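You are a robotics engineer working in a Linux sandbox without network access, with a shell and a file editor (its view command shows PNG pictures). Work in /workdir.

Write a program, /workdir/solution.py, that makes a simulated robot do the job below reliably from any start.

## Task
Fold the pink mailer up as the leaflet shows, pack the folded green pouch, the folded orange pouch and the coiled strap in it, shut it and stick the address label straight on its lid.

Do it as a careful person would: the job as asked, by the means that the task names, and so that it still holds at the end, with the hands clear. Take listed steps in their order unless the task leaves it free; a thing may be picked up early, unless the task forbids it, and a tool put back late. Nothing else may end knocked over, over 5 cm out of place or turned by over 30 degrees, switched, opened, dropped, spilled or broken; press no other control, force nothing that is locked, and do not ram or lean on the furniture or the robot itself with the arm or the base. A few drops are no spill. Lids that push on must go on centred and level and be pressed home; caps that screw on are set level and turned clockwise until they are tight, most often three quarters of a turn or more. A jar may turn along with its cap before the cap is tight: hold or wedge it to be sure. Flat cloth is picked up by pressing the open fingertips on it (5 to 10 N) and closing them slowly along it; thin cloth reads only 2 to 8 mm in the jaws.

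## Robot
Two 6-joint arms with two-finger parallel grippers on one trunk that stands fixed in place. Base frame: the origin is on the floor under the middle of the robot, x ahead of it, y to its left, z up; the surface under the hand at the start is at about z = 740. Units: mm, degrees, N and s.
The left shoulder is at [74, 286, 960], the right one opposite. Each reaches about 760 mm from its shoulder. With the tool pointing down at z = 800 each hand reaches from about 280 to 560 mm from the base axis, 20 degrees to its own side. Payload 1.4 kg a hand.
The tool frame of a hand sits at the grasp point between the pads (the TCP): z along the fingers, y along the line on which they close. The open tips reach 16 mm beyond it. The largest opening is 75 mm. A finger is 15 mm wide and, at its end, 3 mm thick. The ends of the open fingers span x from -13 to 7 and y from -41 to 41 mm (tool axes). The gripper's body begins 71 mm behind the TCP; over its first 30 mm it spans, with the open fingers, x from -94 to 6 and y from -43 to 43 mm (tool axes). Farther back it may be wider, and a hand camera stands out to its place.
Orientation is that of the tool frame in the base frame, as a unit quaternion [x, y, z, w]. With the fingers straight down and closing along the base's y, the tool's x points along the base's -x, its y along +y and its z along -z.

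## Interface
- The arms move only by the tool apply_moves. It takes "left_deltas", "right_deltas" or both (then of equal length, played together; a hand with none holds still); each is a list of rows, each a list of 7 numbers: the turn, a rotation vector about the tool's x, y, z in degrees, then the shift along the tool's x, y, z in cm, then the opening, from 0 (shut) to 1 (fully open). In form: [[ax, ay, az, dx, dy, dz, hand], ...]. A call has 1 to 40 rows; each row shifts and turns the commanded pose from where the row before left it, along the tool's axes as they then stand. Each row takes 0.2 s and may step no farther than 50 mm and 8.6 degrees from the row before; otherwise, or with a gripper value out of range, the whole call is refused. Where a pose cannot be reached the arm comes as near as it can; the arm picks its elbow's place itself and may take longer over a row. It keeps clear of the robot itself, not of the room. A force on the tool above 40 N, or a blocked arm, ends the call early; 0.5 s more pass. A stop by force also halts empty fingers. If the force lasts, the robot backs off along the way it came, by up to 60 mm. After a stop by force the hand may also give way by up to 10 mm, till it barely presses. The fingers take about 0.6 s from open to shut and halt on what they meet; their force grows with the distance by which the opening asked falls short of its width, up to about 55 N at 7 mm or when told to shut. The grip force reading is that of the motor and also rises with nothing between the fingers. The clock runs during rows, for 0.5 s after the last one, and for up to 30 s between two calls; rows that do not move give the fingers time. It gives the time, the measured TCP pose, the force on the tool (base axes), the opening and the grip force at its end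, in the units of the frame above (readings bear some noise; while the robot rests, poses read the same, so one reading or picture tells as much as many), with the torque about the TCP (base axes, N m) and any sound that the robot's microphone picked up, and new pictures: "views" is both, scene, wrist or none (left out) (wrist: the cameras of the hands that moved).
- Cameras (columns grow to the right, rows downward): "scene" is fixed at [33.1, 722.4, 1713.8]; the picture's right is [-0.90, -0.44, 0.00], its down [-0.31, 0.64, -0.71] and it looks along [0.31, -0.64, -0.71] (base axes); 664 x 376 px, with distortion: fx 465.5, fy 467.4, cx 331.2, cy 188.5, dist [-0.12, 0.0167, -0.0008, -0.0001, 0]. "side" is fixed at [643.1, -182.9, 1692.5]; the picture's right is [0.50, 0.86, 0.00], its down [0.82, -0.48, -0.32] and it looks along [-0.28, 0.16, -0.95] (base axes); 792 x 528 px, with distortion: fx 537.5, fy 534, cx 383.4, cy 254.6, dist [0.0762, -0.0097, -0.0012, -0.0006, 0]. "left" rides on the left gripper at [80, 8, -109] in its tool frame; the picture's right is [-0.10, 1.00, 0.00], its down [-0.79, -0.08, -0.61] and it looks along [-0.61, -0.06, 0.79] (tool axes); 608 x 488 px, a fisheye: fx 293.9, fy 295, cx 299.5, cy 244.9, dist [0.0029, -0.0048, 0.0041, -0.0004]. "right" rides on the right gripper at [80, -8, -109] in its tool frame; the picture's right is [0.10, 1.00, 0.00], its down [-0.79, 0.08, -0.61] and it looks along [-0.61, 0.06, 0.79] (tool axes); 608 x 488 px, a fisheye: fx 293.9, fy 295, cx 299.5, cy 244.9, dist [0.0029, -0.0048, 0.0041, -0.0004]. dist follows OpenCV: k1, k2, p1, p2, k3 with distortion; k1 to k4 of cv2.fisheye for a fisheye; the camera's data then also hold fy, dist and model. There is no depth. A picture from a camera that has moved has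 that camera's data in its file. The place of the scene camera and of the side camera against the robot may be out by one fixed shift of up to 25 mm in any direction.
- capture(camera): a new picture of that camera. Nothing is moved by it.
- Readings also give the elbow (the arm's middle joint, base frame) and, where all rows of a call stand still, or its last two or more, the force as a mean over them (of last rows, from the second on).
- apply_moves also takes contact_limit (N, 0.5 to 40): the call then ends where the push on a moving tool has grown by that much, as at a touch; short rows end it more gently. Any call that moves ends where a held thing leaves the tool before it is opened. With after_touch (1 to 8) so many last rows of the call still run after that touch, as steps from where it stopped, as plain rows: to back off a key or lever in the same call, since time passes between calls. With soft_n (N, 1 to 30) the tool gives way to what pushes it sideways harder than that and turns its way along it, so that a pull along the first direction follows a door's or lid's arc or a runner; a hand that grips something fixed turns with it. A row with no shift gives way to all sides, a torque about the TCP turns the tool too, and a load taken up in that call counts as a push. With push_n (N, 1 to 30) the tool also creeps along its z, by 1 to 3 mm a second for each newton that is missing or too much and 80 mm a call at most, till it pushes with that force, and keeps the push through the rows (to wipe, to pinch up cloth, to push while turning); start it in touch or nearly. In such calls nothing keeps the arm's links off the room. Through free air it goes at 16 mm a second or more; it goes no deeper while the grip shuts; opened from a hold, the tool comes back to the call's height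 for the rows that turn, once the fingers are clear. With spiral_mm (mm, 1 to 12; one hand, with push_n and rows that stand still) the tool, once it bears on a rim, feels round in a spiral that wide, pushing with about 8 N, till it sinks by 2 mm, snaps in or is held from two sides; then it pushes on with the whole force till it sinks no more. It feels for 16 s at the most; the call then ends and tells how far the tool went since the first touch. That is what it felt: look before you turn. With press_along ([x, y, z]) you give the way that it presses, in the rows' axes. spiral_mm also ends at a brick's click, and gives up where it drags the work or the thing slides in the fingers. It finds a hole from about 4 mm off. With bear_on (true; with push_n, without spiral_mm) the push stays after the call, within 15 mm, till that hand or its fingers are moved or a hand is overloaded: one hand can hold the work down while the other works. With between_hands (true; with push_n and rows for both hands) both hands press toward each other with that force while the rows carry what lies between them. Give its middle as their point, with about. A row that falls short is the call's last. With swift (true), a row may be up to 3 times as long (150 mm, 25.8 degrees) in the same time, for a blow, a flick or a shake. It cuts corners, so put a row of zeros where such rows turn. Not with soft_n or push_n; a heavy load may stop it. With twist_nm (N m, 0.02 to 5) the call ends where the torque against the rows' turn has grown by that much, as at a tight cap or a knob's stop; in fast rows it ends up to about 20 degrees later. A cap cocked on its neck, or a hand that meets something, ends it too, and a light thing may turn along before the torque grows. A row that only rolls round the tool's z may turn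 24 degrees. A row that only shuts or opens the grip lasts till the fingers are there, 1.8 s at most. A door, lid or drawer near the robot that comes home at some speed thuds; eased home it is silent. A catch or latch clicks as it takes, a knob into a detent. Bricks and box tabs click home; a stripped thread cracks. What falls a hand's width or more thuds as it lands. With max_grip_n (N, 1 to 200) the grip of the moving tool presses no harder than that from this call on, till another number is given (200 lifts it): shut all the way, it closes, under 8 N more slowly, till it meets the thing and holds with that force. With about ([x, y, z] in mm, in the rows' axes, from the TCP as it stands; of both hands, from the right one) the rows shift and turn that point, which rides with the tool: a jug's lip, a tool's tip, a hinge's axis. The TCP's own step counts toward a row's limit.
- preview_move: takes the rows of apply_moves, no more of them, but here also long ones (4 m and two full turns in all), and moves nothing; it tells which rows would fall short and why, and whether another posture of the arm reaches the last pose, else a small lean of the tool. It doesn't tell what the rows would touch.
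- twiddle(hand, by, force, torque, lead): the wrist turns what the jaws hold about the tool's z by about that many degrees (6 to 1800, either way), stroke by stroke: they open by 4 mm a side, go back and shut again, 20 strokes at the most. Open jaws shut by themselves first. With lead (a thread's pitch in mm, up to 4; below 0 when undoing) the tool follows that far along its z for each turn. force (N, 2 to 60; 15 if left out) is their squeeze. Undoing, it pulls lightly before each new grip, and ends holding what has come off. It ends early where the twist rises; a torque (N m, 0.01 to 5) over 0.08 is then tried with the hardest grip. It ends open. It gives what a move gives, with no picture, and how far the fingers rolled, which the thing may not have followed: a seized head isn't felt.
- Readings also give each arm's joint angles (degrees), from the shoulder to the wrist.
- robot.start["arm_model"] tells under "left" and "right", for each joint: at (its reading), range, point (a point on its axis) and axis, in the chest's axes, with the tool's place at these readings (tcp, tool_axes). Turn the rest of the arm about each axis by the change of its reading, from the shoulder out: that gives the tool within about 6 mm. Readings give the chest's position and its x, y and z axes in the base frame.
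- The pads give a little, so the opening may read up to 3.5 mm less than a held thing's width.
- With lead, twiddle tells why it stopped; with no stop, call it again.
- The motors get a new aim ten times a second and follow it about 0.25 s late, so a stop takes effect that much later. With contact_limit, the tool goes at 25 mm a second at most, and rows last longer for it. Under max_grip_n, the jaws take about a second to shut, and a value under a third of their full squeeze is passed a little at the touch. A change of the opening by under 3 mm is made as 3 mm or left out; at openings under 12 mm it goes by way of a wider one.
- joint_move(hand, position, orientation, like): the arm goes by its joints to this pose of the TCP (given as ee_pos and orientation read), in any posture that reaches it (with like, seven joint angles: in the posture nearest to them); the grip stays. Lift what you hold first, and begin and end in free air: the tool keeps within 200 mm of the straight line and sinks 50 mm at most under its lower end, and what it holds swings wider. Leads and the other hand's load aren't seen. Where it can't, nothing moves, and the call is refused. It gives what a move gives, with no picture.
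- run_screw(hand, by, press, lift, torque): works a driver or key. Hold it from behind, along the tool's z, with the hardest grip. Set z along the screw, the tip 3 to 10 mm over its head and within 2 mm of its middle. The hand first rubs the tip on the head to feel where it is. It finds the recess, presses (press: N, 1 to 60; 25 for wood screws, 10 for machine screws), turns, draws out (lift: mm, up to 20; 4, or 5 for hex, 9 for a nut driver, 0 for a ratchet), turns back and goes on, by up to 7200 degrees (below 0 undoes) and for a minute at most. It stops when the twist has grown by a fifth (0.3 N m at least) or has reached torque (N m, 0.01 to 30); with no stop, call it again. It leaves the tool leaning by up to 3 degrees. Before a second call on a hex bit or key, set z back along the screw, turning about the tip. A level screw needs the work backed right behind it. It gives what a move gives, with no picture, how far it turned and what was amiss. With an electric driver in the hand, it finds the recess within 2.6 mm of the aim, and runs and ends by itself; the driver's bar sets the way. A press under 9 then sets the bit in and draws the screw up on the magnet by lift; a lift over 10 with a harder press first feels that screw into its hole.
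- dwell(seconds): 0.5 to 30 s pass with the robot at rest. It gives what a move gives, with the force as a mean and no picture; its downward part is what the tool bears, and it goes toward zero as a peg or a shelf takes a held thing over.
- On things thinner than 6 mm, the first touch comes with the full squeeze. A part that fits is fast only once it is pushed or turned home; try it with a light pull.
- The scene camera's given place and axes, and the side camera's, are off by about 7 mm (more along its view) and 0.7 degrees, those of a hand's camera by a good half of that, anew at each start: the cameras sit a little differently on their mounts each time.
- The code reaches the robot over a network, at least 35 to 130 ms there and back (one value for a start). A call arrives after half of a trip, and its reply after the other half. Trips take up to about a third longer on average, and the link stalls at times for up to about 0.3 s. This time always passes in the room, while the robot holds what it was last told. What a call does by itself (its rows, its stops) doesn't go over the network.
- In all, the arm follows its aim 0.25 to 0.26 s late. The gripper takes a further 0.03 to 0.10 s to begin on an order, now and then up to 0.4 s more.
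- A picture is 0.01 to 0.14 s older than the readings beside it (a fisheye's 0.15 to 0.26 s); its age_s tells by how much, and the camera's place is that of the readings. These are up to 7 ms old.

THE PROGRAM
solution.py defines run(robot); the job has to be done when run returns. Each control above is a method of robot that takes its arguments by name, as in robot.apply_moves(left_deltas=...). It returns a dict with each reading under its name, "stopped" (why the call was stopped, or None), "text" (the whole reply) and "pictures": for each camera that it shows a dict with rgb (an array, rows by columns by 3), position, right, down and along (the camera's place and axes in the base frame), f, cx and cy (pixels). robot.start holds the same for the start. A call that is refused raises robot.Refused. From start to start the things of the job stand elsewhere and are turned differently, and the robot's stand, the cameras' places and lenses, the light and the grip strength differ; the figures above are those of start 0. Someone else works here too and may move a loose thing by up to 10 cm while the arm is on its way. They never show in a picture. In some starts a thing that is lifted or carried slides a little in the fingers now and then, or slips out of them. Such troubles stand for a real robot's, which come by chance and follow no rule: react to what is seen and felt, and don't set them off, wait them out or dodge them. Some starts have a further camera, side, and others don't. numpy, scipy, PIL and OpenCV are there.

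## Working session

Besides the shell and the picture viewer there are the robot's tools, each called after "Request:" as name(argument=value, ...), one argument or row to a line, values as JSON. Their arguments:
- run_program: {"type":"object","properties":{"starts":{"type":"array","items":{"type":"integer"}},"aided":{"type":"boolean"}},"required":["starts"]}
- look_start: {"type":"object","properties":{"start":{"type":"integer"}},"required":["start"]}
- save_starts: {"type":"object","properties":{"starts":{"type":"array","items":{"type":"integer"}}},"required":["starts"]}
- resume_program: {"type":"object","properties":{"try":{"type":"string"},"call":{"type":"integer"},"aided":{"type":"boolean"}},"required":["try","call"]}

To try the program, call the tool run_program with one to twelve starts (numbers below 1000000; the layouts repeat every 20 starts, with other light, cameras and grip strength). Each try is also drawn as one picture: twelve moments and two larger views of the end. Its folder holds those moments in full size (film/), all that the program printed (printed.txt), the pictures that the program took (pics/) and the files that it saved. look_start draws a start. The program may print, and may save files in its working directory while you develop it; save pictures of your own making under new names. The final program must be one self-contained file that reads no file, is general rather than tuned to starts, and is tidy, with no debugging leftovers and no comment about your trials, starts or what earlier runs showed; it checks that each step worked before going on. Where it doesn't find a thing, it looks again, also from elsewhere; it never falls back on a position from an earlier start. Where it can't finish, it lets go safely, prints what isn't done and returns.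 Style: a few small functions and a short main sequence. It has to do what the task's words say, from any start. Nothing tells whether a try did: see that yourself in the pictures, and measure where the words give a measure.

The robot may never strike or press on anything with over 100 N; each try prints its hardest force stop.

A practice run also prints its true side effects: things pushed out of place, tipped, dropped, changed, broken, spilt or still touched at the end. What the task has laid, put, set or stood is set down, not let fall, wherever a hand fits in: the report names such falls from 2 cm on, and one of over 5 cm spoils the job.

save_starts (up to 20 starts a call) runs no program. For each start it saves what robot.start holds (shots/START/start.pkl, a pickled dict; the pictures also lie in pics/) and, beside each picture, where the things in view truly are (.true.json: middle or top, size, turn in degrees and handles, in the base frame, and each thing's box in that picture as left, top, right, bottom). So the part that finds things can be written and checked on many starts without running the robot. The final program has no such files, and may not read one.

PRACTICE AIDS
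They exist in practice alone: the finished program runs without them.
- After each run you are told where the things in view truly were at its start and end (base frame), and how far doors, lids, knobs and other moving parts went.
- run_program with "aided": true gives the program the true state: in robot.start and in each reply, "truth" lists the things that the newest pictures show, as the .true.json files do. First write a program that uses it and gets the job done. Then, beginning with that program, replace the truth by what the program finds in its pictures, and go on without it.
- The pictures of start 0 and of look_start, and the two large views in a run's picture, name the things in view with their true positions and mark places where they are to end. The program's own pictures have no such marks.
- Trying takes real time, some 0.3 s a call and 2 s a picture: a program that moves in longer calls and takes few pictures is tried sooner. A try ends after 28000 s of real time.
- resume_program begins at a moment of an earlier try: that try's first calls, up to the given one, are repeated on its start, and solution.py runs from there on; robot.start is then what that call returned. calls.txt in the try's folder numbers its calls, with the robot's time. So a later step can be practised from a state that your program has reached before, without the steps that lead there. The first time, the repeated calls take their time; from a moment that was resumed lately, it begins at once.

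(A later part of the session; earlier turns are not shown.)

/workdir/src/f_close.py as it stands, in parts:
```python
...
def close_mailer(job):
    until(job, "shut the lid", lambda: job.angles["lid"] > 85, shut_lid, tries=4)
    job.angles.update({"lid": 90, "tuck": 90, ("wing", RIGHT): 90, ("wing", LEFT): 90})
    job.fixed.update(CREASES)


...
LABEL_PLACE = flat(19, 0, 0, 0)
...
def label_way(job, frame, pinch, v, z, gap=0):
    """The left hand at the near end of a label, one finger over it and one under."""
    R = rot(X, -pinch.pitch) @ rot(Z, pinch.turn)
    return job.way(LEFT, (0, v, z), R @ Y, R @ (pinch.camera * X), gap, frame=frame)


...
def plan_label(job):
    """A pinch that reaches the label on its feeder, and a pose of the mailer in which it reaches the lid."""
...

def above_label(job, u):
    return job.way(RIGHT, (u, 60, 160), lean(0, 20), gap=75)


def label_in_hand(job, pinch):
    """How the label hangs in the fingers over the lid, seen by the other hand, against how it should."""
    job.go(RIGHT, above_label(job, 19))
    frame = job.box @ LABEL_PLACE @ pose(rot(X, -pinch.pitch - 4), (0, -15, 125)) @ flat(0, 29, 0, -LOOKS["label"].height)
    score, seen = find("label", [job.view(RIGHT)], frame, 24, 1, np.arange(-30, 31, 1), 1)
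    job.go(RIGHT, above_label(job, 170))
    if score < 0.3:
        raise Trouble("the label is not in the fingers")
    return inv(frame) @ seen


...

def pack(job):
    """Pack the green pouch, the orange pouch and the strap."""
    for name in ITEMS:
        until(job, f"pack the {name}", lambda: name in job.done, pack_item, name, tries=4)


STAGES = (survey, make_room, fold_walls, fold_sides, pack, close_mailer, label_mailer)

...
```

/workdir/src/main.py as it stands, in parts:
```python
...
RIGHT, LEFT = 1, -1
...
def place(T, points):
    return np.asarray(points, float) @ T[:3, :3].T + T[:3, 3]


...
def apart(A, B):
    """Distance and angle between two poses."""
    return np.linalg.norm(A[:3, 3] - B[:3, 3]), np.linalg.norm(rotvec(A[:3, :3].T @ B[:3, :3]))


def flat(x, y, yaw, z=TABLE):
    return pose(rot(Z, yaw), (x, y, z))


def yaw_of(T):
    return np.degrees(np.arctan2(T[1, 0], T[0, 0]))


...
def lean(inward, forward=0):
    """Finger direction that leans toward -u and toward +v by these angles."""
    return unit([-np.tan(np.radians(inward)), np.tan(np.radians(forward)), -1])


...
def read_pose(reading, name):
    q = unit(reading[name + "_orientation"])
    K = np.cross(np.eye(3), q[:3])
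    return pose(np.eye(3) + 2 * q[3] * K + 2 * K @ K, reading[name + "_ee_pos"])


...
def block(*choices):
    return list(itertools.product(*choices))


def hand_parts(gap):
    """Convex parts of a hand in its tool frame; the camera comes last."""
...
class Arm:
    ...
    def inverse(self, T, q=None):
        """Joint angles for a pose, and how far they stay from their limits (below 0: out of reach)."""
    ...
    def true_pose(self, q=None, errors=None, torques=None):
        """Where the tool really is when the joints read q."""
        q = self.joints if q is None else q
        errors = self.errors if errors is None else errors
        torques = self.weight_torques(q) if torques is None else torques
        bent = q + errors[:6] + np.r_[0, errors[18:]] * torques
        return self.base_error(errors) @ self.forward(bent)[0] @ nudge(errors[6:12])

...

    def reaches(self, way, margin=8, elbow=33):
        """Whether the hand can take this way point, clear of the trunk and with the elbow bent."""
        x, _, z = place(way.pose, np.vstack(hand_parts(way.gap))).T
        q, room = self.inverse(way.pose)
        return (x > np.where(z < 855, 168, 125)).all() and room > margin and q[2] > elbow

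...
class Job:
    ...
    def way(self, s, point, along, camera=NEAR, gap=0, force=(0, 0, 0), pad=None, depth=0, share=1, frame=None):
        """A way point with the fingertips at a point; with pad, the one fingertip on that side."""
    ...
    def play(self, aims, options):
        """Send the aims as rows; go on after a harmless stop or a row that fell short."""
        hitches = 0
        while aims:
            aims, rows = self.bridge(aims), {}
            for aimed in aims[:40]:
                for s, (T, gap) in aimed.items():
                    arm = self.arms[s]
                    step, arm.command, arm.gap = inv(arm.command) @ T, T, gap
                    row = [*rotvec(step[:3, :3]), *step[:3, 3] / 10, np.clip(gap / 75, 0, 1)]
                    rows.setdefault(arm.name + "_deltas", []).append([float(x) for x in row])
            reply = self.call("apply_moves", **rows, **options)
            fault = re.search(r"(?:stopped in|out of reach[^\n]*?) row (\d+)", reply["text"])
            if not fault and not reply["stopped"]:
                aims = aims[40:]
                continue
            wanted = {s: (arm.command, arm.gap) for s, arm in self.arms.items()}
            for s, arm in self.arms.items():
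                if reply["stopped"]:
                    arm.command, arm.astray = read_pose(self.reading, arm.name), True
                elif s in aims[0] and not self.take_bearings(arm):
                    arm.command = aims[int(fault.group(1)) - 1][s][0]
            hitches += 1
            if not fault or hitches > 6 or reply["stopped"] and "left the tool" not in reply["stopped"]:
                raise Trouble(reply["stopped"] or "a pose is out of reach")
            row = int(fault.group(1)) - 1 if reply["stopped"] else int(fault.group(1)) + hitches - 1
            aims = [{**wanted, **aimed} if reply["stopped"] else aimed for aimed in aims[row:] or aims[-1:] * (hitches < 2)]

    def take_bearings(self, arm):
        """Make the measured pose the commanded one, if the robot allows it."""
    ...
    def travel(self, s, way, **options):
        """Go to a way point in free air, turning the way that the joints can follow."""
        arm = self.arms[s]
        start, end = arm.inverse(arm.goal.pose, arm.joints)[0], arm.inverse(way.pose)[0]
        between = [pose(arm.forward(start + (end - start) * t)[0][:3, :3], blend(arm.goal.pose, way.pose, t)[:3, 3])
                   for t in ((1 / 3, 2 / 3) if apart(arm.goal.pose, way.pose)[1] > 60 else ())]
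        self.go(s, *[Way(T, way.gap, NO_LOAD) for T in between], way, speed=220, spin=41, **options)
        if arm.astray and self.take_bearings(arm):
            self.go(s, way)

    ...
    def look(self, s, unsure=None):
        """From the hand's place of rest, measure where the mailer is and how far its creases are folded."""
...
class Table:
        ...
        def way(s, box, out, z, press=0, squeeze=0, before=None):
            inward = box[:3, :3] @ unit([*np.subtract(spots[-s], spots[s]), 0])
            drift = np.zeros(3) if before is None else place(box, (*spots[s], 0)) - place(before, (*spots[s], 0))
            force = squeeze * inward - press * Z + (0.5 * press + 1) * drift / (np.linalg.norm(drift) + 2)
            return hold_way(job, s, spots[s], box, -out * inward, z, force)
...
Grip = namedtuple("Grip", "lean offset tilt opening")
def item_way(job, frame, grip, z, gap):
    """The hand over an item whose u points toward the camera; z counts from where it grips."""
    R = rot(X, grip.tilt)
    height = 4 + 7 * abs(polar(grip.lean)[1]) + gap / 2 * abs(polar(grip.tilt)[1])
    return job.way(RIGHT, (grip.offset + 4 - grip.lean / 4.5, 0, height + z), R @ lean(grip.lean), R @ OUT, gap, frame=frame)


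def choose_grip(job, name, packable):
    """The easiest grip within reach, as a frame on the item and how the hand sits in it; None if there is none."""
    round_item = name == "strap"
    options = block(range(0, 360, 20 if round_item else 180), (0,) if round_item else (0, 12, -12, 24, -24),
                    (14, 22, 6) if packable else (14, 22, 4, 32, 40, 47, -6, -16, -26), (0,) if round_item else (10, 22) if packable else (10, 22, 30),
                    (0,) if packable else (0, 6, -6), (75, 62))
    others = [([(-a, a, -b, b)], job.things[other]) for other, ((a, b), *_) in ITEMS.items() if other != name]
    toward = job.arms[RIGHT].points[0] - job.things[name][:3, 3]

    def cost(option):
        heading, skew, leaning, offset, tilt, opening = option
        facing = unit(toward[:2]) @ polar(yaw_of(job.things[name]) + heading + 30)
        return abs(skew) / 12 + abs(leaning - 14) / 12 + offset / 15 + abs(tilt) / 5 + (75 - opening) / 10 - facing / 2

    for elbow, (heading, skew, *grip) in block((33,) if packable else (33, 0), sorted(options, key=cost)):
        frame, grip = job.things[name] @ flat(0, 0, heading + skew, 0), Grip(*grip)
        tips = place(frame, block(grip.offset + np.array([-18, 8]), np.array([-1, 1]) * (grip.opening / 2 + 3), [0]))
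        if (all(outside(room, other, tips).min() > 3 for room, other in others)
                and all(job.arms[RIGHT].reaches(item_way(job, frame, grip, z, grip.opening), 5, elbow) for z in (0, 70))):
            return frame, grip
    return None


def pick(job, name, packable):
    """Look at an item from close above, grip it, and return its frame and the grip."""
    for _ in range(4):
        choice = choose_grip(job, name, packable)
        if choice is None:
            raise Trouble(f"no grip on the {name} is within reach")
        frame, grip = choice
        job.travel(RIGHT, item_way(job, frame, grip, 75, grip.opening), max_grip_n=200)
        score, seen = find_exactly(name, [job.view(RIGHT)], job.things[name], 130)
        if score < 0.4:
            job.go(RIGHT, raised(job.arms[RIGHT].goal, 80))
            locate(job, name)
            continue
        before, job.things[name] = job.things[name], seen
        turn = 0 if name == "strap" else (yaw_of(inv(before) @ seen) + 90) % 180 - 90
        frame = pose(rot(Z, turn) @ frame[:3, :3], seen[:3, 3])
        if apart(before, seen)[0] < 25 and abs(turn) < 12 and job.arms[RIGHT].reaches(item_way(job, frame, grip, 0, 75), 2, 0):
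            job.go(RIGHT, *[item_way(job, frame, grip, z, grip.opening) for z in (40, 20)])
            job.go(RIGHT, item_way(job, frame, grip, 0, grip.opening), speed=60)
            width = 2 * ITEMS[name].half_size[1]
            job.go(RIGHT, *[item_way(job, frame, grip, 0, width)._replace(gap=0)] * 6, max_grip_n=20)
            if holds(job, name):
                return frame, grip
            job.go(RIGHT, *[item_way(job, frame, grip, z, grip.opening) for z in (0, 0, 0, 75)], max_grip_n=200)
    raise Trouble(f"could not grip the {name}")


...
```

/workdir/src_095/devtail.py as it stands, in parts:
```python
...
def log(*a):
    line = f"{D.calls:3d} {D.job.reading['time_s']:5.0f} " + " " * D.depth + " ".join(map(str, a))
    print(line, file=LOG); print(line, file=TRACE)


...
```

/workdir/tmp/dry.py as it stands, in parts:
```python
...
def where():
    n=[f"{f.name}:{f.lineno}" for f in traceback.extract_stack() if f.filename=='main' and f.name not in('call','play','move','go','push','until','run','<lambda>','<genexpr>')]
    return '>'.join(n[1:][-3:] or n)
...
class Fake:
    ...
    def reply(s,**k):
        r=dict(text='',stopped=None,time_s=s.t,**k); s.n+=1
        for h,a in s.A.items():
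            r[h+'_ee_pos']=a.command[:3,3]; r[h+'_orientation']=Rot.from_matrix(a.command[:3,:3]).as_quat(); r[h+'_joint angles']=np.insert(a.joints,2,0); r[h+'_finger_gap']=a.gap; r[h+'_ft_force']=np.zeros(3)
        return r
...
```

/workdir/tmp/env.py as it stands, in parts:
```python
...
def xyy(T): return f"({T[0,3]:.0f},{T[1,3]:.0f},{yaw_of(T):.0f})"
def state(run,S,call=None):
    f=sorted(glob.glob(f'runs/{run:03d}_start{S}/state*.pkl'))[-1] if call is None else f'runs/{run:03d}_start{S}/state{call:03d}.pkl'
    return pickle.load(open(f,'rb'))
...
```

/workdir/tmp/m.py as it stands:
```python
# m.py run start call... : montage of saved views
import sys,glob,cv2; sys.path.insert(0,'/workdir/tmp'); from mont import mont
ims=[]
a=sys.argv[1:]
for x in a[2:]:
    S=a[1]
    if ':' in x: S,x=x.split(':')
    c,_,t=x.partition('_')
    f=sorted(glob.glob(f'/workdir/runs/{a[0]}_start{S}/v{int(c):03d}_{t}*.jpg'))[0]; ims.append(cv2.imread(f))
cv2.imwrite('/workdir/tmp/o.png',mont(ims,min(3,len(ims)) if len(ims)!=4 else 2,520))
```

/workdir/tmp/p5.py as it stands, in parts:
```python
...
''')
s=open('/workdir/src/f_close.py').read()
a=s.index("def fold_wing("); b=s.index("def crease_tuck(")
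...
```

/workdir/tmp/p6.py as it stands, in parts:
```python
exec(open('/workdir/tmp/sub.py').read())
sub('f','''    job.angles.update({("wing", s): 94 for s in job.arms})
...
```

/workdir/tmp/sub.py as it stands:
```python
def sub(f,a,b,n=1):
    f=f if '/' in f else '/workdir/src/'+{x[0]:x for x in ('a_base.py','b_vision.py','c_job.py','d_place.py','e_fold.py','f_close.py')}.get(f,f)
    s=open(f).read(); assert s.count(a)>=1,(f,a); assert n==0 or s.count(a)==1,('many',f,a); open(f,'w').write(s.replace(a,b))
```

View /workdir/tmp/o.png

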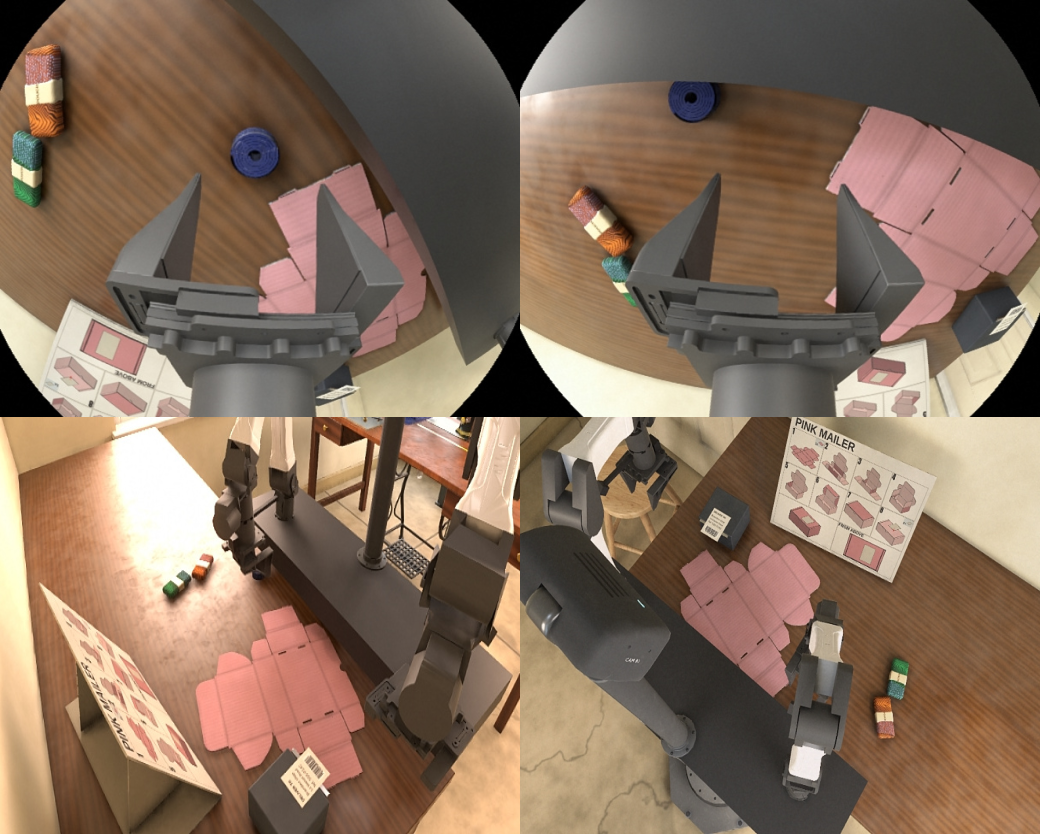

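```bash
cd /workdir; cat > tmp/q2.py <<'E'
exec(open('/workdir/tmp/env.py').read())
job,st,T=state(95,48,112); print({k:xyy(v) for k,v in job.things.items()},xyy(job.box),job.table.edge, T['coiled strap']['centre'])
arm=job.arms[RIGHT]; print(arm.limits)
for h in range(0,360,20):
    out=[]
    for ln in (-56,-46,-36,-26,-16,32,47,56):
        for tl in (-12,-6,0,6,12):
            fr=job.things['strap']@flat(0,0,h,0); r=[]
            for z in (0,70):
                w=item_way(job,fr,Grip(ln,0,tl,62),z,62); P=place(w.pose,np.vstack(hand_parts(62))); x,_,zz=P.T; q,room=arm.inverse(w.pose)
                r.append(((x-np.where(zz<855,168,125)).min(),room,zz.min()-740))
            r=np.min(r,0)
            if r[0]>-20 and r[1]>-3: out.append(f"{ln}/{tl}:{r[0]:.0f},{r[1]:.0f},{r[2]:.0f}")
    print(round(yaw_of(fr)),*out)
E
python tmp/q2.py
```

```text
{'green pouch': '(428,-395,-163)', 'orange pouch': '(320,-411,-142)', 'strap': '(174,-278,0)', 'label': '(430,264,-84)'} (268,79,-107) 126.0 [183.0, -277.0, 749.0]
[[-148.  173.]
 [ -88.  118.]
 [  15.  175.]
 [ -88.   88.]
 [   2.  178.]
 [-118.  118.]]
0
20
40
60
80
100
120
140
160
180 -56/-12:-14,14,-36 -56/-6:-14,15,-34 -56/0:-14,16,-31 -56/6:-14,15,-34 -56/12:-14,14,-36 -46/-12:-13,20,-18 -46/-6:-13,21,-16 -46/0:-13,22,-13 -46/6:-13,21,-16 -46/12:-13,19,-18 -36/-12:-12,26,0 -36/-6:-12,27,3 -36/0:-12,28,4 -36/6:-12,27,3 -36/12:-12,25,0 -26/-12:-10,32,3 -26/-6:-10,33,4 -26/0:-10,34,4 -26/6:-10,32,4 -26/12:-10,30,3
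-160
-140
-120
-100
-80
-60
-40
-20
```

```bash
cd /workdir; cat > tmp/q3.py <<'E'
exec(open('/workdir/tmp/env.py').read())
import glob,re
from scipy.spatial import cKDTree
def cloud(parts):
    r=np.random.default_rng(0); out=[]
    for p in parts:
        p=np.array(p,float); w=r.dirichlet(np.ones(len(p))*0.15,1500); out.append(w@p)
    return np.vstack(out)
for S in (44,45,47,49,50,54,59,40,51,57):
    L=[l for l in open(f'/workdir/runs/095_start{S}/log.txt') if 'STICK_LABEL' in l]
    c=int(L[0].split()[0])
    job,st,T=state(95,S,c)
    pinch,box=plan_label(job)
    lw=label_way(job,job.box@LABEL_PLACE,pinch,-15,125)
    A=cKDTree(cloud([place(lw.pose,p) for p in hand_parts(0)]))
    out=[]
    for v,z,f in ((60,160,20),(70,180,15),(80,170,10),(75,165,5),(90,160,0)):
        d=[A.query(cloud([place(job.way(RIGHT,(u,v,z),lean(0,f),gap=75).pose,p) for p in hand_parts(75)]))[0].min() for u in (19,60,100,140)]
        out.append(f"{min(d):.0f}/{job.arms[RIGHT].inverse(job.way(RIGHT,(19,v,z),lean(0,f),gap=75).pose)[1]:.0f}/{job.arms[RIGHT].inverse(job.way(RIGHT,(19,v,z),lean(0,f),gap=75).pose)[0][2]:.0f}")
    print(S,xyy(job.box),tuple(pinch),*out, [l.split('find label')[1][:6] for l in open(f'/workdir/runs/095_start{S}/log.txt') if 'find label' in l])
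E
python tmp/q3.py; python tmp/m.py 095 45 588 44:$(ls runs/095_start44/v*_right.jpg | tail -3 | head -1 | sed -E 's/.*v([0-9]+)_.*/\1/')
```

```text
44 (446,-7,-108) (-1, 32, 0) 11/17/44 45/-99/14 55/-99/27 62/-99/30 78/-99/30 [' 0.74 ', ' 0.75 ', ' 0.79 ', ' 0.94 ']
45 (416,-109,-94) (1, 42, 10) 1/37/80 23/23/63 36/14/50 43/6/40 63/-99/23 [' 0.80 ', ' 0.77 ', ' 0.36 ', ' 0.44 ']
47 (410,10,-96) (1, 32, -10) 9/23/54 44/1/19 55/-99/26 61/-99/29 79/-99/30 [' 0.70 ', ' 0.73 ', ' 0.74 ', ' 0.91 ']
49 (397,-15,-96) (1, 32, 0) 9/29/67 44/15/48 55/3/28 61/-99/14 78/-99/30 [' 0.72 ', ' 0.74 ', ' 0.69 ', ' 0.92 ']
50 (451,-53,-110) (-1, 32, 0) 11/24/58 45/8/35 55/-99/14 62/-99/26 78/-99/30 [' 0.79 ', ' 0.82 ', ' 0.54 ', ' 0.92 ']
54 (409,7,-93) (1, 32, 0) 9/24/55 44/2/22 55/-99/26 61/-99/29 78/-99/30 [' 0.74 ', ' 0.78 ', ' 0.74 ', ' 0.93 ']
59 (400,-13,-93) (1, 32, 0) 9/29/65 44/13/44 55/-4/14 61/-99/21 78/-99/30 [' 0.70 ', ' 0.75 ', ' 0.52 ', ' 0.90 ']
40 (400,-130,-94) (1, 32, 0) 9/39/88 44/26/73 55/19/62 61/12/54 78/-4/27 [' 0.60 ', ' 0.64 ', ' 0.62 ', ' 0.91 ']
51 (405,11,-96) (1, 32, 0) 9/24/56 44/5/27 55/-99/22 61/-99/27 78/-99/30 [' 0.77 ', ' 0.77 ', ' 0.64 ', ' 0.90 ']
57 (398,-6,-94) (1, 32, -10) 9/28/64 44/12/42 55/-99/14 61/-99/22 79/-99/30 [' 0.68 ', ' 0.77 ', ' 0.62 ', ' 0.91 ']
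```

View /workdir/tmp/o.png

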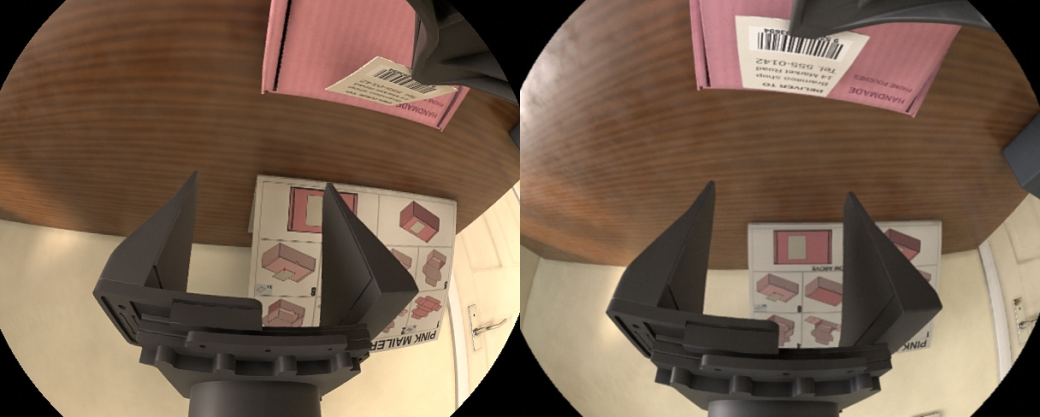

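```bash
cd /workdir; cat > tmp/e1.py <<'E'
exec(open('/workdir/tmp/sub.py').read())
sub('c', '''                if reply["stopped"]:
                    arm.command, arm.astray = read_pose(self.reading, arm.name), True
                elif s in aims[0] and not self.take_bearings(arm):
                    arm.command = aims[int(fault.group(1)) - 1][s][0]
''', '''                if reply["stopped"]:
                    arm.command, arm.astray = read_pose(self.reading, arm.name), True
                elif s in aims[0] and not self.take_bearings(arm):
                    short = f"{arm.name} hand out of reach" in reply["text"]
                    arm.command, arm.astray = read_pose(self.reading, arm.name) if short else aims[int(fault.group(1)) - 1][s][0], True
''')
sub('c', '''        if arm.astray and self.take_bearings(arm):''', '''        if (arm.astray or apart(arm.true_pose(), way.pose)[0] > 30) and self.take_bearings(arm):''')
sub('a', '''    def reaches(self, way, margin=8, elbow=33):
        """Whether the hand can take this way point, clear of the trunk and with the elbow bent."""
        x, _, z = place(way.pose, np.vstack(hand_parts(way.gap))).T
        q, room = self.inverse(way.pose)
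        return (x > np.where(z < 855, 168, 125)).all() and room > margin and q[2] > elbow''', '''    def reaches(self, way, margin=8, tight=False):
        """Whether the hand can take this way point; unless tight, well clear of the trunk and with the elbow bent."""
        x, _, z = place(way.pose, np.vstack(hand_parts(way.gap))).T
        q, room = self.inverse(way.pose)
        return (x > np.where(z < 855, 146 if tight else 168, 125)).all() and room > margin and (tight or q[2] > 33)''')
sub('d', '''    for elbow, (heading, skew, *grip) in block((33,) if packable else (33, 0), sorted(options, key=cost)):''', '''    for tight, (heading, skew, *grip) in block((False,) if packable else (False, True), sorted(options, key=cost)):''')
sub('d', '''grip.opening), 5, elbow) for z''', '''grip.opening), 5, tight) for z''')
sub('d', '''item_way(job, frame, grip, 0, 75), 2, 0):''', '''item_way(job, frame, grip, 0, grip.opening), 2, True):''')
sub('f', '''def above_label(job, u):
    return job.way(RIGHT, (u, 60, 160), lean(0, 20), gap=75)''', '''def above_label(job, pinch, u):
    return job.way(RIGHT, (u, 60, 162 + 2.5 * (pinch.pitch - 32)), lean(0, 20), gap=75)''')
sub('f', 'above_label(job, 19)', 'above_label(job, pinch, 19)')
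s=open('/workdir/src/f_close.py').read().replace('above_label(job, 170)','above_label(job, pinch, 170)'); open('/workdir/src/f_close.py','w').write(s)
sub('f', '''def pack(job):''', '''def check_lid(job):
    """Shut the lid again if it has come open."""
    job.fixed -= {"lid", "tuck"}
    job.look(RIGHT, {"lid": (0, 92), "tuck": (30, 120)})
    close_mailer(job)


def pack(job):''')
sub('f', 'close_mailer, label_mailer)', 'close_mailer, label_mailer, check_lid)')
E
python tmp/e1.py; grep -n "reaches(" src/*.py | grep -v "def " | cut -c1-190; cat src/e_fold.py
```

```text
src/c_job.py:270:            if ray[2] < -0.5 and hand[:, 0].max() < 560 and (s * hand[:, 1]).max() < 270 and arm.reaches(way):
src/d_place.py:96:                    job.arms[s].reaches(hold_way(job, s, spots[s], box, 0, 0)) for s in spots):
src/d_place.py:162:                and all(job.arms[RIGHT].reaches(item_way(job, frame, grip, z, grip.opening), 5, tight) for z in (0, 70))):
src/d_place.py:183:        if apart(before, seen)[0] < 25 and abs(turn) < 12 and job.arms[RIGHT].reaches(item_way(job, frame, grip, 0, grip.opening), 2, True):
src/d_place.py:242:    target = next((T for T in targets if all(job.arms[RIGHT].reaches(item_way(job, T, g, z, 75), 10)
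src/f_close.py:227:    pinches = [p for p in pinches if all(left.reaches(label_way(job, job.things["label"], p, v, z), 4) for v, z in ((-29, 75), (-50, 100)))]
src/f_close.py:236:        if (job.table.intrusion([(-110, 130, -60, 80)], box) == 0 and right.reaches(press_way(job, 25, 35, LID_TOP, box=box), 6)
src/f_close.py:237:                and all(left.reaches(label_way(job, box @ LABEL_PLACE, pinch, v, z), 7) for v, z in ((-15, 115), (-27, 68), (-50, 72)))):
src/f_close.py:264:        way = next((way for way in ways if job.arms[LEFT].reaches(way, 6)), None)
src/main.py:882:            if ray[2] < -0.5 and hand[:, 0].max() < 560 and (s * hand[:, 1]).max() < 270 and arm.reaches(way):
src/main.py:1076:                    job.arms[s].reaches(hold_way(job, s, spots[s], box, 0, 0)) for s in spots):
src/main.py:1142:                and all(job.arms[RIGHT].reaches(item_way(job, frame, grip, z, grip.opening), 5, elbow) for z in (0, 70))):
src/main.py:1163:        if apart(before, seen)[0] < 25 and abs(turn) < 12 and job.arms[RIGHT].reaches(item_way(job, frame, grip, 0, 75), 2, 0):
src/main.py:1222:    target = next((T for T in targets if all(job.arms[RIGHT].reaches(item_way(job, T, g, z, 75), 10)
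src/main.py:1980:    pinches = [p for p in pinches if all(left.reaches(label_way(job, job.things["label"], p, v, z), 4) for v, z in ((-29, 75), (-50, 100)))]
src/main.py:1989:        if (job.table.intrusion([(-110, 130, -60, 80)], box) == 0 and right.reaches(press_way(job, 25, 35, LID_TOP, box=box), 6)
src/main.py:1990:                and all(left.reaches(label_way(job, box @ LABEL_PLACE, pinch, v, z), 7) for v, z in ((-15, 115), (-27, 68), (-50, 72)))):
src/main.py:2017:        way = next((way for way in ways if job.arms[LEFT].reaches(way, 6)), None)

# ---------------------------------------------------------------- holding the card

def hold(job, s, u, v, force=20, inward=8, forward=28, camera=NEAR):
    """Press the card down on the table with the shut fingertips."""
    def at(z, push=0):
        return job.way(s, (u, v, CARD + z), lean(inward, forward), camera, force=(0, 0, -push))
    job.travel(s, at(88))
    job.go(s, at(12))
    job.go(s, at(0), at(0, force), speed=30)


def release(job, s, height=88):
    job.go(s, unloaded(job.arms[s].goal), raised(job.arms[s].goal, height))


def grab(job, s):
    """Hold the tray down by its front wall."""
    def at(z, gap, push=0):
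        return job.way(s, (56, -56.6, z), lean(40), OUT, gap, force=(0, 0, -push))
    job.travel(s, at(95, 30))
    job.go(s, at(42, 30))
    job.go(s, *[at(42, 0)] * 4, max_grip_n=200)
    if not 0.8 < job.gap(s) < 8:
        raise Trouble("the front wall is not between the fingers")
    job.go(s, at(42, 0, 12))


def ungrab(job, s):
    way = unloaded(job.arms[s].goal)
    job.go(s, way, way._replace(gap=36), withdrawn(way, 50)._replace(gap=36))


def drag(job, box):
    """Slide the mailer by its front wall."""
    grab(job, LEFT)
    way = unloaded(job.arms[LEFT].goal)
    job.go(LEFT, way, way._replace(pose=box @ inv(job.box) @ way.pose), speed=50, spin=15)
    job.box = box
    ungrab(job, LEFT)
    job.rest(LEFT)
    job.look(RIGHT)


def straighten(job):
    """Turn the mailer back square to the robot, so that both arms keep their reach."""
    until(job, "straighten the mailer", lambda: abs(yaw_of(job.box) + 90) < 5.5, drag, job.stations[1])


def curl(job, s, point, toward, camera, tilt, force=23, span=71, forward=0):
    """Lift a flap's edge: one finger presses beside its crease, the other grips the edge and tilts up."""
    def at(z, angle, gap, push=0, draw=0):
        along = rot(toward, forward) @ (toward * polar(angle)[1] - Z * polar(angle)[0])
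        return job.way(s, (*point, z), along, camera, gap, -push * Z - draw * toward, -toward,
                       share=np.interp(angle, (-3.5, 2.5), (0.25, 1)))

    job.travel(s, at(70, -3.5, 75), max_grip_n=200)
    for start, end in ((-3.5, -0.5), (-4.5, -1.5), (-3.5, 0.5)):
        job.go(s, at(14, start, 75), max_grip_n=200)
        job.go(s, at(CARD, start, 75), at(CARD, start, 75, force), speed=30)
        job.go(s, *[at(CARD, a, span - 2, force, 2)._replace(gap=span - 14) for a in np.linspace(start, end, 14)], max_grip_n=6)
        gap = job.gap(s)
        if gap > span - 11.5:
            job.go(s, *[at(CARD, a, gap, force)._replace(gap=span - 19) for a in (2.5, tilt)], spin=18, max_grip_n=8)
            if job.gap(s) > span - 16:
                return
        job.go(s, raised(job.arms[s].goal, 0), raised(job.arms[s].goal, 14))
    raise Trouble("the fingers slid over the card's edge")


def uncurl(job, s):
    way = job.arms[s].goal._replace(gap=75)
    job.go(s, way._replace(load=way.load * 0.8), unloaded(way), raised(way, 60), max_grip_n=200)


def curl_side(job, s, tilt=33, forward=0):
    """Bend the end of a side up a little, so that a finger can get under it later."""
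    near = np.clip(300 - job.box[0, 3], 0, 25)
    curl(job, s, (151, near - forward / 1.5), X, NEAR, tilt, forward=forward - near / 3)
    job.wait(1.4, s)
    uncurl(job, s)
    job.done.add(("curl", s))
    job.angles["inner", s] = 10
    job.look(s)


# ---------------------------------------------------------------- front and back walls

def wall_point(end, angle, radius, off=0):
    """(v, z) of a point this far from a wall's crease, and off its outer face."""
    v, z = WALL_FOOT + radius * polar(angle) + off * polar(angle - 90)
    return end * v, z


def wall_force(end, angle, force):
    return 0, end * force * polar(angle + 90)[0], force * polar(angle + 90)[1]


def felt_angle(job, s, end):
    """A wall's angle, from the fingertip that presses on it."""
    _, v, z = job.tip(s)
    return np.degrees(np.arctan2(z - WALL_FOOT[1], end * v - WALL_FOOT[0])) % 360 - 2 * end


def press_over(job, s, end, at):
    """Press a wall far past upright, harder and harder, so that it springs back to upright."""
    name, angle = WALL[end], 138
    goal = 146 + 4 * sum((name, k) in job.done for k in range(3))
    for force in range(12, 30, 2):
        job.push(s, [at(angle + 2, force)] * 8, 20, 0)
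        if job.lag(s) > 26:
            raise Trouble(f"the finger slid off the {name} wall")
        angle = min(felt_angle(job, s, end), 156)
        if angle >= goal:
            break
    job.push(s, [at(angle, 9)], 40, 0)
    job.wait(2, s)
    job.done.add((name, (goal - 146) // 4))
    job.angles.update({name: 88, **{(name + " ear", side): -25 for side in job.arms}})
    if angle > 143:
        job.spans[name] = (70, 98)


def walls_unsure(job, end):
    return {WALL[end]: (82, 95) if job.spans[WALL[end]][0] else (0, 98), **{(WALL[end] + " ear", s): (-50, 10) for s in (RIGHT, LEFT)}}


def back_way(job, angle, u, radius, leaning, bearing, force=0, off=0, steep=0):
    return job.way(RIGHT, (u, *wall_point(BACK, angle, radius, off)), slant(leaning, bearing),
                   force=wall_force(BACK, angle + steep, force))


def under_lid(job, angle):
    """The finger under the tuck, lifting the back wall and the lid as one."""
    return back_way(job, angle, np.interp(angle, (5, 25), (55, 48)), 198 - max(0, angle - 60) / 3, 62, 30 - angle / 3.2,
                    min(angle / 15, 1.2), min(angle / 10, 5))


def beside_lid(job, angle):
    return [back_way(job, angle, u, radius, leaning, 30 - angle / 3.2, off=5) for u, radius, leaning in ((205, 150, 45), (150, 200, 62))]


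def lift_back(job):
    """The left hand tips the back wall up by its ear; the right one gets under the tuck and lifts."""
    job.travel(RIGHT, back_way(job, 35, 190, 150, 45, 30))
    job.go(RIGHT, back_way(job, 8, 125, 195, 60, 30))
    curl(job, LEFT, (110, 48), Y, OUT, 5, span=66)
    job.go(RIGHT, back_way(job, 2, 100, 198, 62, 30), back_way(job, 3, 56, 198, 62, 30), speed=60)
    uncurl(job, LEFT)
    hold(job, LEFT, 50, max(-35, max(245, job.table.edge + 35) - job.box[0, 3]), inward=25, forward=0, camera=OUT)
    job.go(RIGHT, *[under_lid(job, a) for a in range(5, 81, 5)], speed=100)
    job.wait(1)
    job.go(RIGHT, *[unloaded(under_lid(job, a)) for a in range(75, 24, -10)], *beside_lid(job, 28)[::-1], speed=120)
    release(job, LEFT)
    job.rest(LEFT)
    job.look(RIGHT, {"back": (0, 80)})


def bend_back(job):
    """Fold the back wall far over, with the left hand on the side that lies flat."""
    start, room = max(job.angles["back"] - 10, 10), job.box[0, 3] - 235
    near = np.clip(310 - place(job.box, (-152, -15, 0))[0], 0, 85)
    hold(job, LEFT, 152, near / 3 - 15, inward=30, forward=-near / 4)
    job.travel(RIGHT, beside_lid(job, start + 15)[0])
    job.go(RIGHT, beside_lid(job, start)[1], unloaded(under_lid(job, start)))
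    job.go(RIGHT, *[under_lid(job, a) for a in np.arange(start + 5, 96, 5)], speed=100)

    def over(angle, radius, leaning, off, steep=0):
        radius = max(48, min(radius, room / -polar(angle)[0]))
        return back_way(job, angle, 10, radius, leaning, 0, 250 / radius, off, steep)

    job.push(RIGHT, [over(105, 175, 55, 5), over(120, 150, 48, 5), over(135, 130, 42, 5)], 100, 0.6)
    job.push(RIGHT, [over(134, 100, 38, 4, 25), over(134, 70, 34, 3, 30), over(134, 45, 30, 3, 30)], 60, 0.6)
    press_over(job, RIGHT, BACK, lambda angle, force: back_way(job, angle, 10, 48, 30, 0, force, 2, 12))
    job.go(RIGHT, *[back_way(job, *step) for step in (
        (140, 10, 48, 30, 0, 5, 3), (125, 30, 50, 42, 0, 2, 7), (105, 50, 50, 52, 0, 1, 8), (80, 70, 50, 52, 0, 0, 10),
        (70, 120, 50, 52, 0, 0, 22), (70, 190, 80, 45, 10, 0, 22))], speed=80)
    release(job, LEFT)
    job.rest(LEFT)
    job.look(RIGHT, walls_unsure(job, BACK))


def shove(job, station):
    """Push the mailer forward by its back wall with both hands."""
    def both(*steps):
        forward = np.interp(job.box[0, 3], (260, 320), (20, 34))
        return {s: [job.way(s, (78, v, z), lean(24, forward), OUT, frame=box) for v, z, box in steps] for s in job.arms}
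    job.move(both((15, 90, job.box), (30, 16, job.box)))
    job.move(both(*[(56, 16, blend(job.box, station, t)) for t in np.linspace(0, 1, 4)]), 50)
    job.box = station
    job.move(both((25, 20, station), (10, 90, station)))
    job.rest(LEFT)
    job.look(RIGHT, {"back": (50, 110)})


def front_way(job, s, angle, force=0, radius=48, off=2.5, steep=0, u=78, inward=34):
    """A finger on the front wall; it pushes a little toward the middle, so that the mailer does not turn."""
    point = (u, *wall_point(FRONT, angle, radius, off))
    forward = min(np.interp(angle, (45, 90, 140), (33, 36, 26)), (place(job.box, point * np.array([s, 1, 1]))[0] - 205) / 2.4)
    push = wall_force(FRONT, angle + steep, force) - force * np.interp(angle, (105, 130), (0.3, 0)) * X
    return job.way(s, point, lean(np.interp(angle, (45, 90), (18, inward)), forward), OUT, force=push)


def under_front(job, angle, force=0, out=0, radius=None):
    """The left finger under the front wall's edge, with its tip on the wall once that is steep enough."""
    radius = radius or np.interp(angle, (20, 60), (53, 50))
    return front_way(job, LEFT, angle, force, radius + out, np.interp(angle, (20, 70), (12, 2.5)) + out / 3,
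                     np.interp(angle, (20, 55, 70, 100), (37, 2, -5, 12)), np.interp(angle, (90, 120), (70, 78)), 32)


def lift_front(job):
    """The right hand tips the mailer back by its lid, so that the left one can get under the front wall and lift it."""
    def on_lid(tipped, radius=215):
        return job.way(RIGHT, (12, *wall_point(BACK, job.angles["back"] - tipped, radius, -3)), lean(25, 40), OUT)

    def prop(out, z, press=0):
        way = under_front(job, 20, out=out, radius=46)
        return raised(way, z + 1)._replace(load=wrench(way.pose, -press * Z))

    job.travel(LEFT, prop(30, 90))
    job.go(LEFT, prop(30, 12))
    job.travel(RIGHT, on_lid(-16))
    job.go(RIGHT, on_lid(-5))
    job.go(RIGHT, on_lid(8, 206), on_lid(19, 196), speed=45)
    job.go(LEFT, prop(28, 4), prop(0, 4), prop(0, 0, 5), speed=40)
    job.go(RIGHT, on_lid(-5, 205), on_lid(-24, 190), speed=60)
    hold(job, RIGHT, 20, -2, 21, 26, 10, OUT)
    job.push(LEFT, [under_front(job, a, force) for a, force in ((20, 4.8), (32, 4.6), (44, 4.4), (56, 4.4))], 30, 0.7)
    job.push(LEFT, [under_front(job, a, 4.8) for a in (70, 82, 92)], 30, 0.7)
    job.push(LEFT, [under_front(job, 80, 2), under_front(job, 62), under_front(job, 45, out=16),
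                    raised(under_front(job, 45, out=20), 65)], 60, 0.5)
    release(job, RIGHT)
    job.rest(RIGHT)
    job.look(LEFT, {"front": (0, 80)})


def bend_front(job):
    """Fold the front wall far over, with the right hand on the base."""
    def at(*arguments, **options):
        return front_way(job, LEFT, *arguments, **options)
    start = min(job.angles["front"], 70)
    hold(job, RIGHT, 18, 28, 21, 31, 19, OUT)
    job.travel(LEFT, at(75, 0, 105, 14))
    job.go(LEFT, at(start + 5, 0, 85, 18), at(start, 0, 54, 16))
    job.push(LEFT, [under_front(job, a, min((a - start - 4) / 11, 5), radius=53) for a in np.linspace(start + 10, 135, 9)], share=0.7)
    press_over(job, LEFT, FRONT, lambda angle, force: at(angle, force, off=1.5, steep=15))
    job.go(LEFT, at(140, 5), at(120, 2), at(100), at(80), at(70), at(70, 0, 100, 10), speed=60)
    release(job, RIGHT)
    job.rest(RIGHT)
    job.look(LEFT, walls_unsure(job, FRONT))


def fold_walls(job):
    """Fold the back wall and the front wall up."""
    for s in job.arms:
        until(job, "curl a side", lambda: ("curl", s) in job.done, curl_side, s, tries=4)
    until(job, "lift the back wall", lambda: job.angles["back"] > 18, lift_back, tries=4)
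    until(job, "fold the back wall", lambda: job.angles["back"] > 76, bend_back)
    until(job, "move the mailer up", lambda: job.box[0, 3] > job.stations[1][0, 3] - 16, shove, job.stations[1])
    until(job, "lift the front wall", lambda: job.angles["front"] > 33, lift_front, tries=4)
    until(job, "fold the front wall", lambda: job.angles["front"] > 78, bend_front)


# ---------------------------------------------------------------- ears and sides

def fold_ear(job, s, end):
    name = (WALL[end] + " ear", s)
    wall = polar(min(job.angles[WALL[end]], 90) - 2)
    up, inward = np.r_[0, end * wall[0], wall[1]], np.r_[0, -end * wall[1], wall[0]]

    def at(angle, off=5, force=0, height=18, radius=None):
        c, n = polar(angle)
        radial, onward = c * X + n * inward, c * inward - n * X
        radius = radius or np.interp(angle, (-40, 10, 60, 95), (52, 38, 38, 38) if end == BACK else (52, 48, 48, 38))
        point = np.array([92.4, end * WALL_FOOT[0], WALL_FOOT[1]]) + height * up + radius * radial - off * onward
        if end == BACK:
            return job.way(s, point, slant(48, np.interp(angle, (-30, 0, 70, 150), (10, 15, 45, 80))), force=force * onward)
        return job.way(s, point - np.interp(angle, (110, 150), (5, 0)) * onward,
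                       slant(np.interp(angle, (-25, 15), (38, 46)), np.interp(angle, (30, 55, 90), (30, 18, -2))), OUT, force=force * onward)

    start = np.clip(job.angles[name] - 4, -48, -15)
    high, low = (90, 70) if end == BACK else (50, 50)
    job.travel(s, at(start, 14, height=95, radius=high))
    job.go(s, at(start, 16, height=30, radius=low), at(start, 16))
    for angles in (np.linspace(start, 65, 10), np.linspace(75, 150, 9)):
        job.go(s, *[at(a, 5, min(1.6, (a - start) / 15)) for a in angles], speed=70)
        if job.lag(s) > 22:
            raise Trouble(f"the {name[0]} is stuck")
    job.wait(2, s)
    job.go(s, *[at(a) for a in (130, 105, 85, 65)], at(55, 15, height=80, radius=65), speed=90)
    job.angles[name] = 86
    job.done.add(name)


def ears_in(job, s):
    return all((wall + " ear", s) in job.done and job.angles[wall + " ear", s] > 45 for wall in WALL.values())


def fold_ears(job, s):
    job.look(s, {(wall + " ear", s): (-50, 90) for wall in WALL.values()})
    hold(job, -s, 38, -16, inward=6, forward=20)
    for end in (BACK, FRONT):
        if job.angles[WALL[end] + " ear", s] < 45 or (WALL[end] + " ear", s) not in job.done:
            fold_ear(job, s, end)
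    release(job, -s)
    job.rest(-s)
    job.look(s, {(wall + " ear", s): (-50, 90) for wall in WALL.values()})


def true_up_walls(job, s):
    """Push the back and the front wall to upright again; their creases keep them there."""
    def back(angle, off=9, u=121, radius=125, force=0):
        return job.way(s, (u, *wall_point(BACK, angle, radius, off)), slant(58, 9), force=wall_force(BACK, angle, force))

    def front(angle, force, radius, off):
        return front_way(job, s, angle, force, radius, off, u=70, inward=20)

    if job.angles["back"] < 88:
        start = job.angles["back"] - 5
        job.travel(s, back(100, 0, 195, 145))
        job.go(s, back(start, 12, 180), back(start, 12))
        if job.lag(s) > 15:
            raise Trouble("the finger did not get behind the lid")
        job.go(s, back(start + 6), back(94, force=0.5), speed=60)
        job.go(s, back(84), back(82, 12, 180), back(100, 0, 195, 145))
    job.travel(s, front(62, 0, 135, 10))
    job.go(s, front(62, 0, 45, 10))
    job.go(s, front(92, 1, 45, 2), speed=40)
    job.go(s, front(78, 0, 45, 10), front(78, 0, 135, 10))
    job.angles.update(back=89, front=88)


def side_names(s):
    return [(name, s) for name in ("outer", "top", "inner")]


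def side_point(outer, inner, radius, off):
    """(u, z) of a point on a side's inner wall, this far from its crease and off its lower face."""
    return (95.7, 1.4) + 61.1 * polar(outer) + 6.8 * polar((outer + inner) / 2) + radius * polar(inner) + off * polar(inner - 90)


def prop_side(job, s):
    """Lift a side by its curled end with the pad of one finger, so that it stays half way up."""
    def at(outer, inner, grip=0, force=0, out=0, up=0):
        u, z = side_point(outer, inner, 59, 1.4)
        push = force * polar(inner + 90) - grip * polar(inner)
        return job.way(s, (u + out, -5, z + up), lean(20, 30), NEAR, 45, (push[0], 0, push[1]), X,
                       np.interp(inner, (8, 25, 70), (6, 9, 17)))
    hold(job, -s, 16, -3, inward=13, forward=29)
    job.travel(s, at(0, 8, out=9, up=90))
    job.go(s, at(0, 8, out=9, up=15))
    job.go(s, at(0, 8, out=9), at(0, 8), at(0, 8, 3.5), speed=25)
    job.go(s, *[at(a, b, np.interp(a, (6, 28), (3.5, 0)), min(1.2, a / 5))
                for a, b in ((2, 12), (6, 20), (12, 30), (20, 42), (30, 54), (42, 67))], speed=25)
    job.go(s, *[at(a, a + 26, 0, 1.6) for a in (55, 68, 82)], speed=50)
    job.go(s, at(60, 78), at(42, 58), at(42, 58, out=8, up=45), speed=80)
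    release(job, -s)
    job.rest(-s)
    job.look(s, dict(zip(side_names(s), ((0, 60), (0, 10), (0, 30)))))
    if job.angles["outer", s] < 10 and job.angles["top", s] + job.angles["inner", s] < 12:
        curl_side(job, s, 25, 30)


def straddle(job, s, point, inward, forward, gap, force, pad):
    """Open fingers astride a side, with one fingertip at (u, z) and pushing with (u, z) newtons."""
    R = rot(Y, inward)
    return job.way(s, np.insert(point, 1, 28), R @ rot(X, forward) @ -Z, R @ NEAR, gap, np.insert(force, 1, 0), pad)


def rolling(job, s, angle, radius, inward, forward, force=2.5, steep=0):
    """One finger turns the inner wall in while the other backs the outer wall."""
    point = (95.7, 62.5) + 6.8 * polar(min(angle - 20, 175)) + radius * polar(angle) + 1.4 * polar(angle - 90)
    gap = min(75, (np.interp(angle, (140, 180), (104, 98.5)) - point[0]) / polar(inward)[0])
    return straddle(job, s, point, inward, forward, gap, force * polar(angle + 90 + steep), -X)


def raise_side(job, s):
    """Push a propped side on till its outer wall stands, then bend its top over by a push close to the crease."""
    def at(outer, inner, force=0, off=3):
        u, z = side_point(outer, inner, 40, off)
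        return job.way(s, (u, 28, z), slant(56, 15 + outer / 3.5), force=force * np.insert(polar(inner + 90), 1, 0))
    outer, _, inner = np.cumsum([job.angles[name] for name in side_names(s)])
    job.travel(s, raised(at(outer, inner, off=55), 85))
    job.go(s, at(outer, inner, off=30), at(outer, inner, off=12))
    job.go(s, *[at(a, b, force) for a, b, force in np.linspace((outer, inner, 1), (90, 112, 2), 6)], speed=60)
    for radius in (16, 20, 24):
        job.push(s, [rolling(job, s, 112, 27, 52, 34, 1.6, 20), rolling(job, s, 112, radius, 50, 34, 1.4, 20)], 25, 1, 25)
        job.catch_up([s], Z, 4)
        job.push(s, [rolling(job, s, 120, radius, 49, 34, 4.5, -6), rolling(job, s, 135, radius, 48, 35, 6.5, -8)], 25, 1, 25)
        job.push(s, [rolling(job, s, 160, radius - 2, 45, 37, 7.5)], 25, 1, 25)
        job.push(s, [rolling(job, s, 190, radius - 4, 42, 39, 9)], 25, 1, 25)
        job.push(s, [rolling(job, s, 190, 24, 38, 41, 3)], 25, 1, 25)
        if job.behind(s)[0] < 15:
            job.push(s, [rolling(job, s, 190, 38, 33, 43)], 25, 1, 25)
            return
        job.push(s, [rolling(job, s, 135, radius, 48, 35, 2), rolling(job, s, 112, 30, 52, 34, 1.5, -30)], 25, 1, 25)
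    raise Trouble("the side's top does not bend over")


def raise_again(job, s):
    """Stand up a side that has been rolled over and has sprung back, with the inner finger above it."""
    def at(outer, force=0, off=1.5):
        return straddle(job, s, (95.7, 1.4) + 46 * polar(outer) + off * polar(outer - 90), 55, 32, 62, force * polar(outer + 90), X)
    job.travel(s, raised(at(45, off=35), 90))
    job.go(s, at(45, off=35), at(42, off=8))
    job.push(s, [at(a, force) for a, force in ((50, 0), (65, 1), (80, 2), (90, 2.5))], 40, 1, 25)
    job.push(s, [rolling(job, s, 185, 38, 33, 43)], 40, 1, 25)


def seat_side(job, s):
    """Pinch the rolled side, which brings its tabs over their slots, and press them home with the palm."""
    def at(z, gap, push=0):
        way = job.way(s, (97.5 - max(gap, 9) / 2, 30, z), lean(0, 47), gap=gap)
        return way._replace(load=wrench(way.pose, -push * Z, np.array([6, 0, -71])))

    clicks, holder = job.clicks, job.arms[-s].goal
    job.push(s, [rolling(job, s, *step) for step in ((205, 41, 24, 45), (220, 45, 12, 47), (236, 48, 3, 47))] + [at(18, 36, 1)], 30, 0, 20)
    job.done.add(("rolled", s))
    job.go(-s, holder._replace(load=wrench(holder.pose, -8 * Z)))
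    if job.tip(s)[2] < 34:
        job.go(s, *[at(18, gap) for gap in (32, 28, 24, 20, 16, 0, 0, 0)], speed=20)
    if 5 < job.gap(s) < 11.5:
        job.go(s, at(16, 0, 3), at(13, 0, 14), speed=15)
        for push in (15, 20, 25, 28):
            job.go(s, *[at(13, 0, push)] * 4, max_grip_n=9)
            if job.clicks > clicks + 1:
                break
        push = min(push - 5, 18)
        job.go(s, at(13, 0, push), *[at(13, 14, push)] * 3, at(18, 30), max_grip_n=9)
    job.go(s, *[at(18, 30)] * 2, raised(at(18, 30), 75), max_grip_n=200)


def roll_side(job, s):
    """Fold a side up, roll it over the ears and click its tabs into their slots."""
    chain, again = side_names(s), ("rolled", s) in job.done
    until(job, "lift a side", lambda: again or job.angles["outer", s] > 28, prop_side, s, tries=4)
    hold(job, -s, 44, -16, inward=7, forward=20)
    if again:
        raise_again(job, s)
    else:
        true_up_walls(job, s)
        raise_side(job, s)
    job.angles.update(zip(chain, (50, 48, 64)))
    clicks = job.clicks
    try:
        seat_side(job, s)
    finally:
        if job.clicks > clicks:
            locked = chain + [(wall + " ear", s) for wall in WALL.values()]
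            job.angles.update(dict.fromkeys(locked, 90), back=88, front=88)
            job.fixed.update(locked)
    release(job, -s)
    job.rest(-s)
    job.look(s, {} if chain[0] in job.fixed else {chain[0]: (40, 90)})


def fold_sides(job):
    """Turn the four ears in, then fold both sides up and roll them over."""
    for s in (RIGHT, LEFT):
        straighten(job)
        until(job, "fold the ears in", lambda: ears_in(job, s), fold_ears, s)
    for s in (LEFT, RIGHT):
        straighten(job)
        until(job, "roll a side over", lambda: ("inner", s) in job.fixed, roll_side, s, tries=4)
    job.fixed.update(WALL.values())
    job.angles.update(back=90, front=90)
    job.done.add("tray")
```

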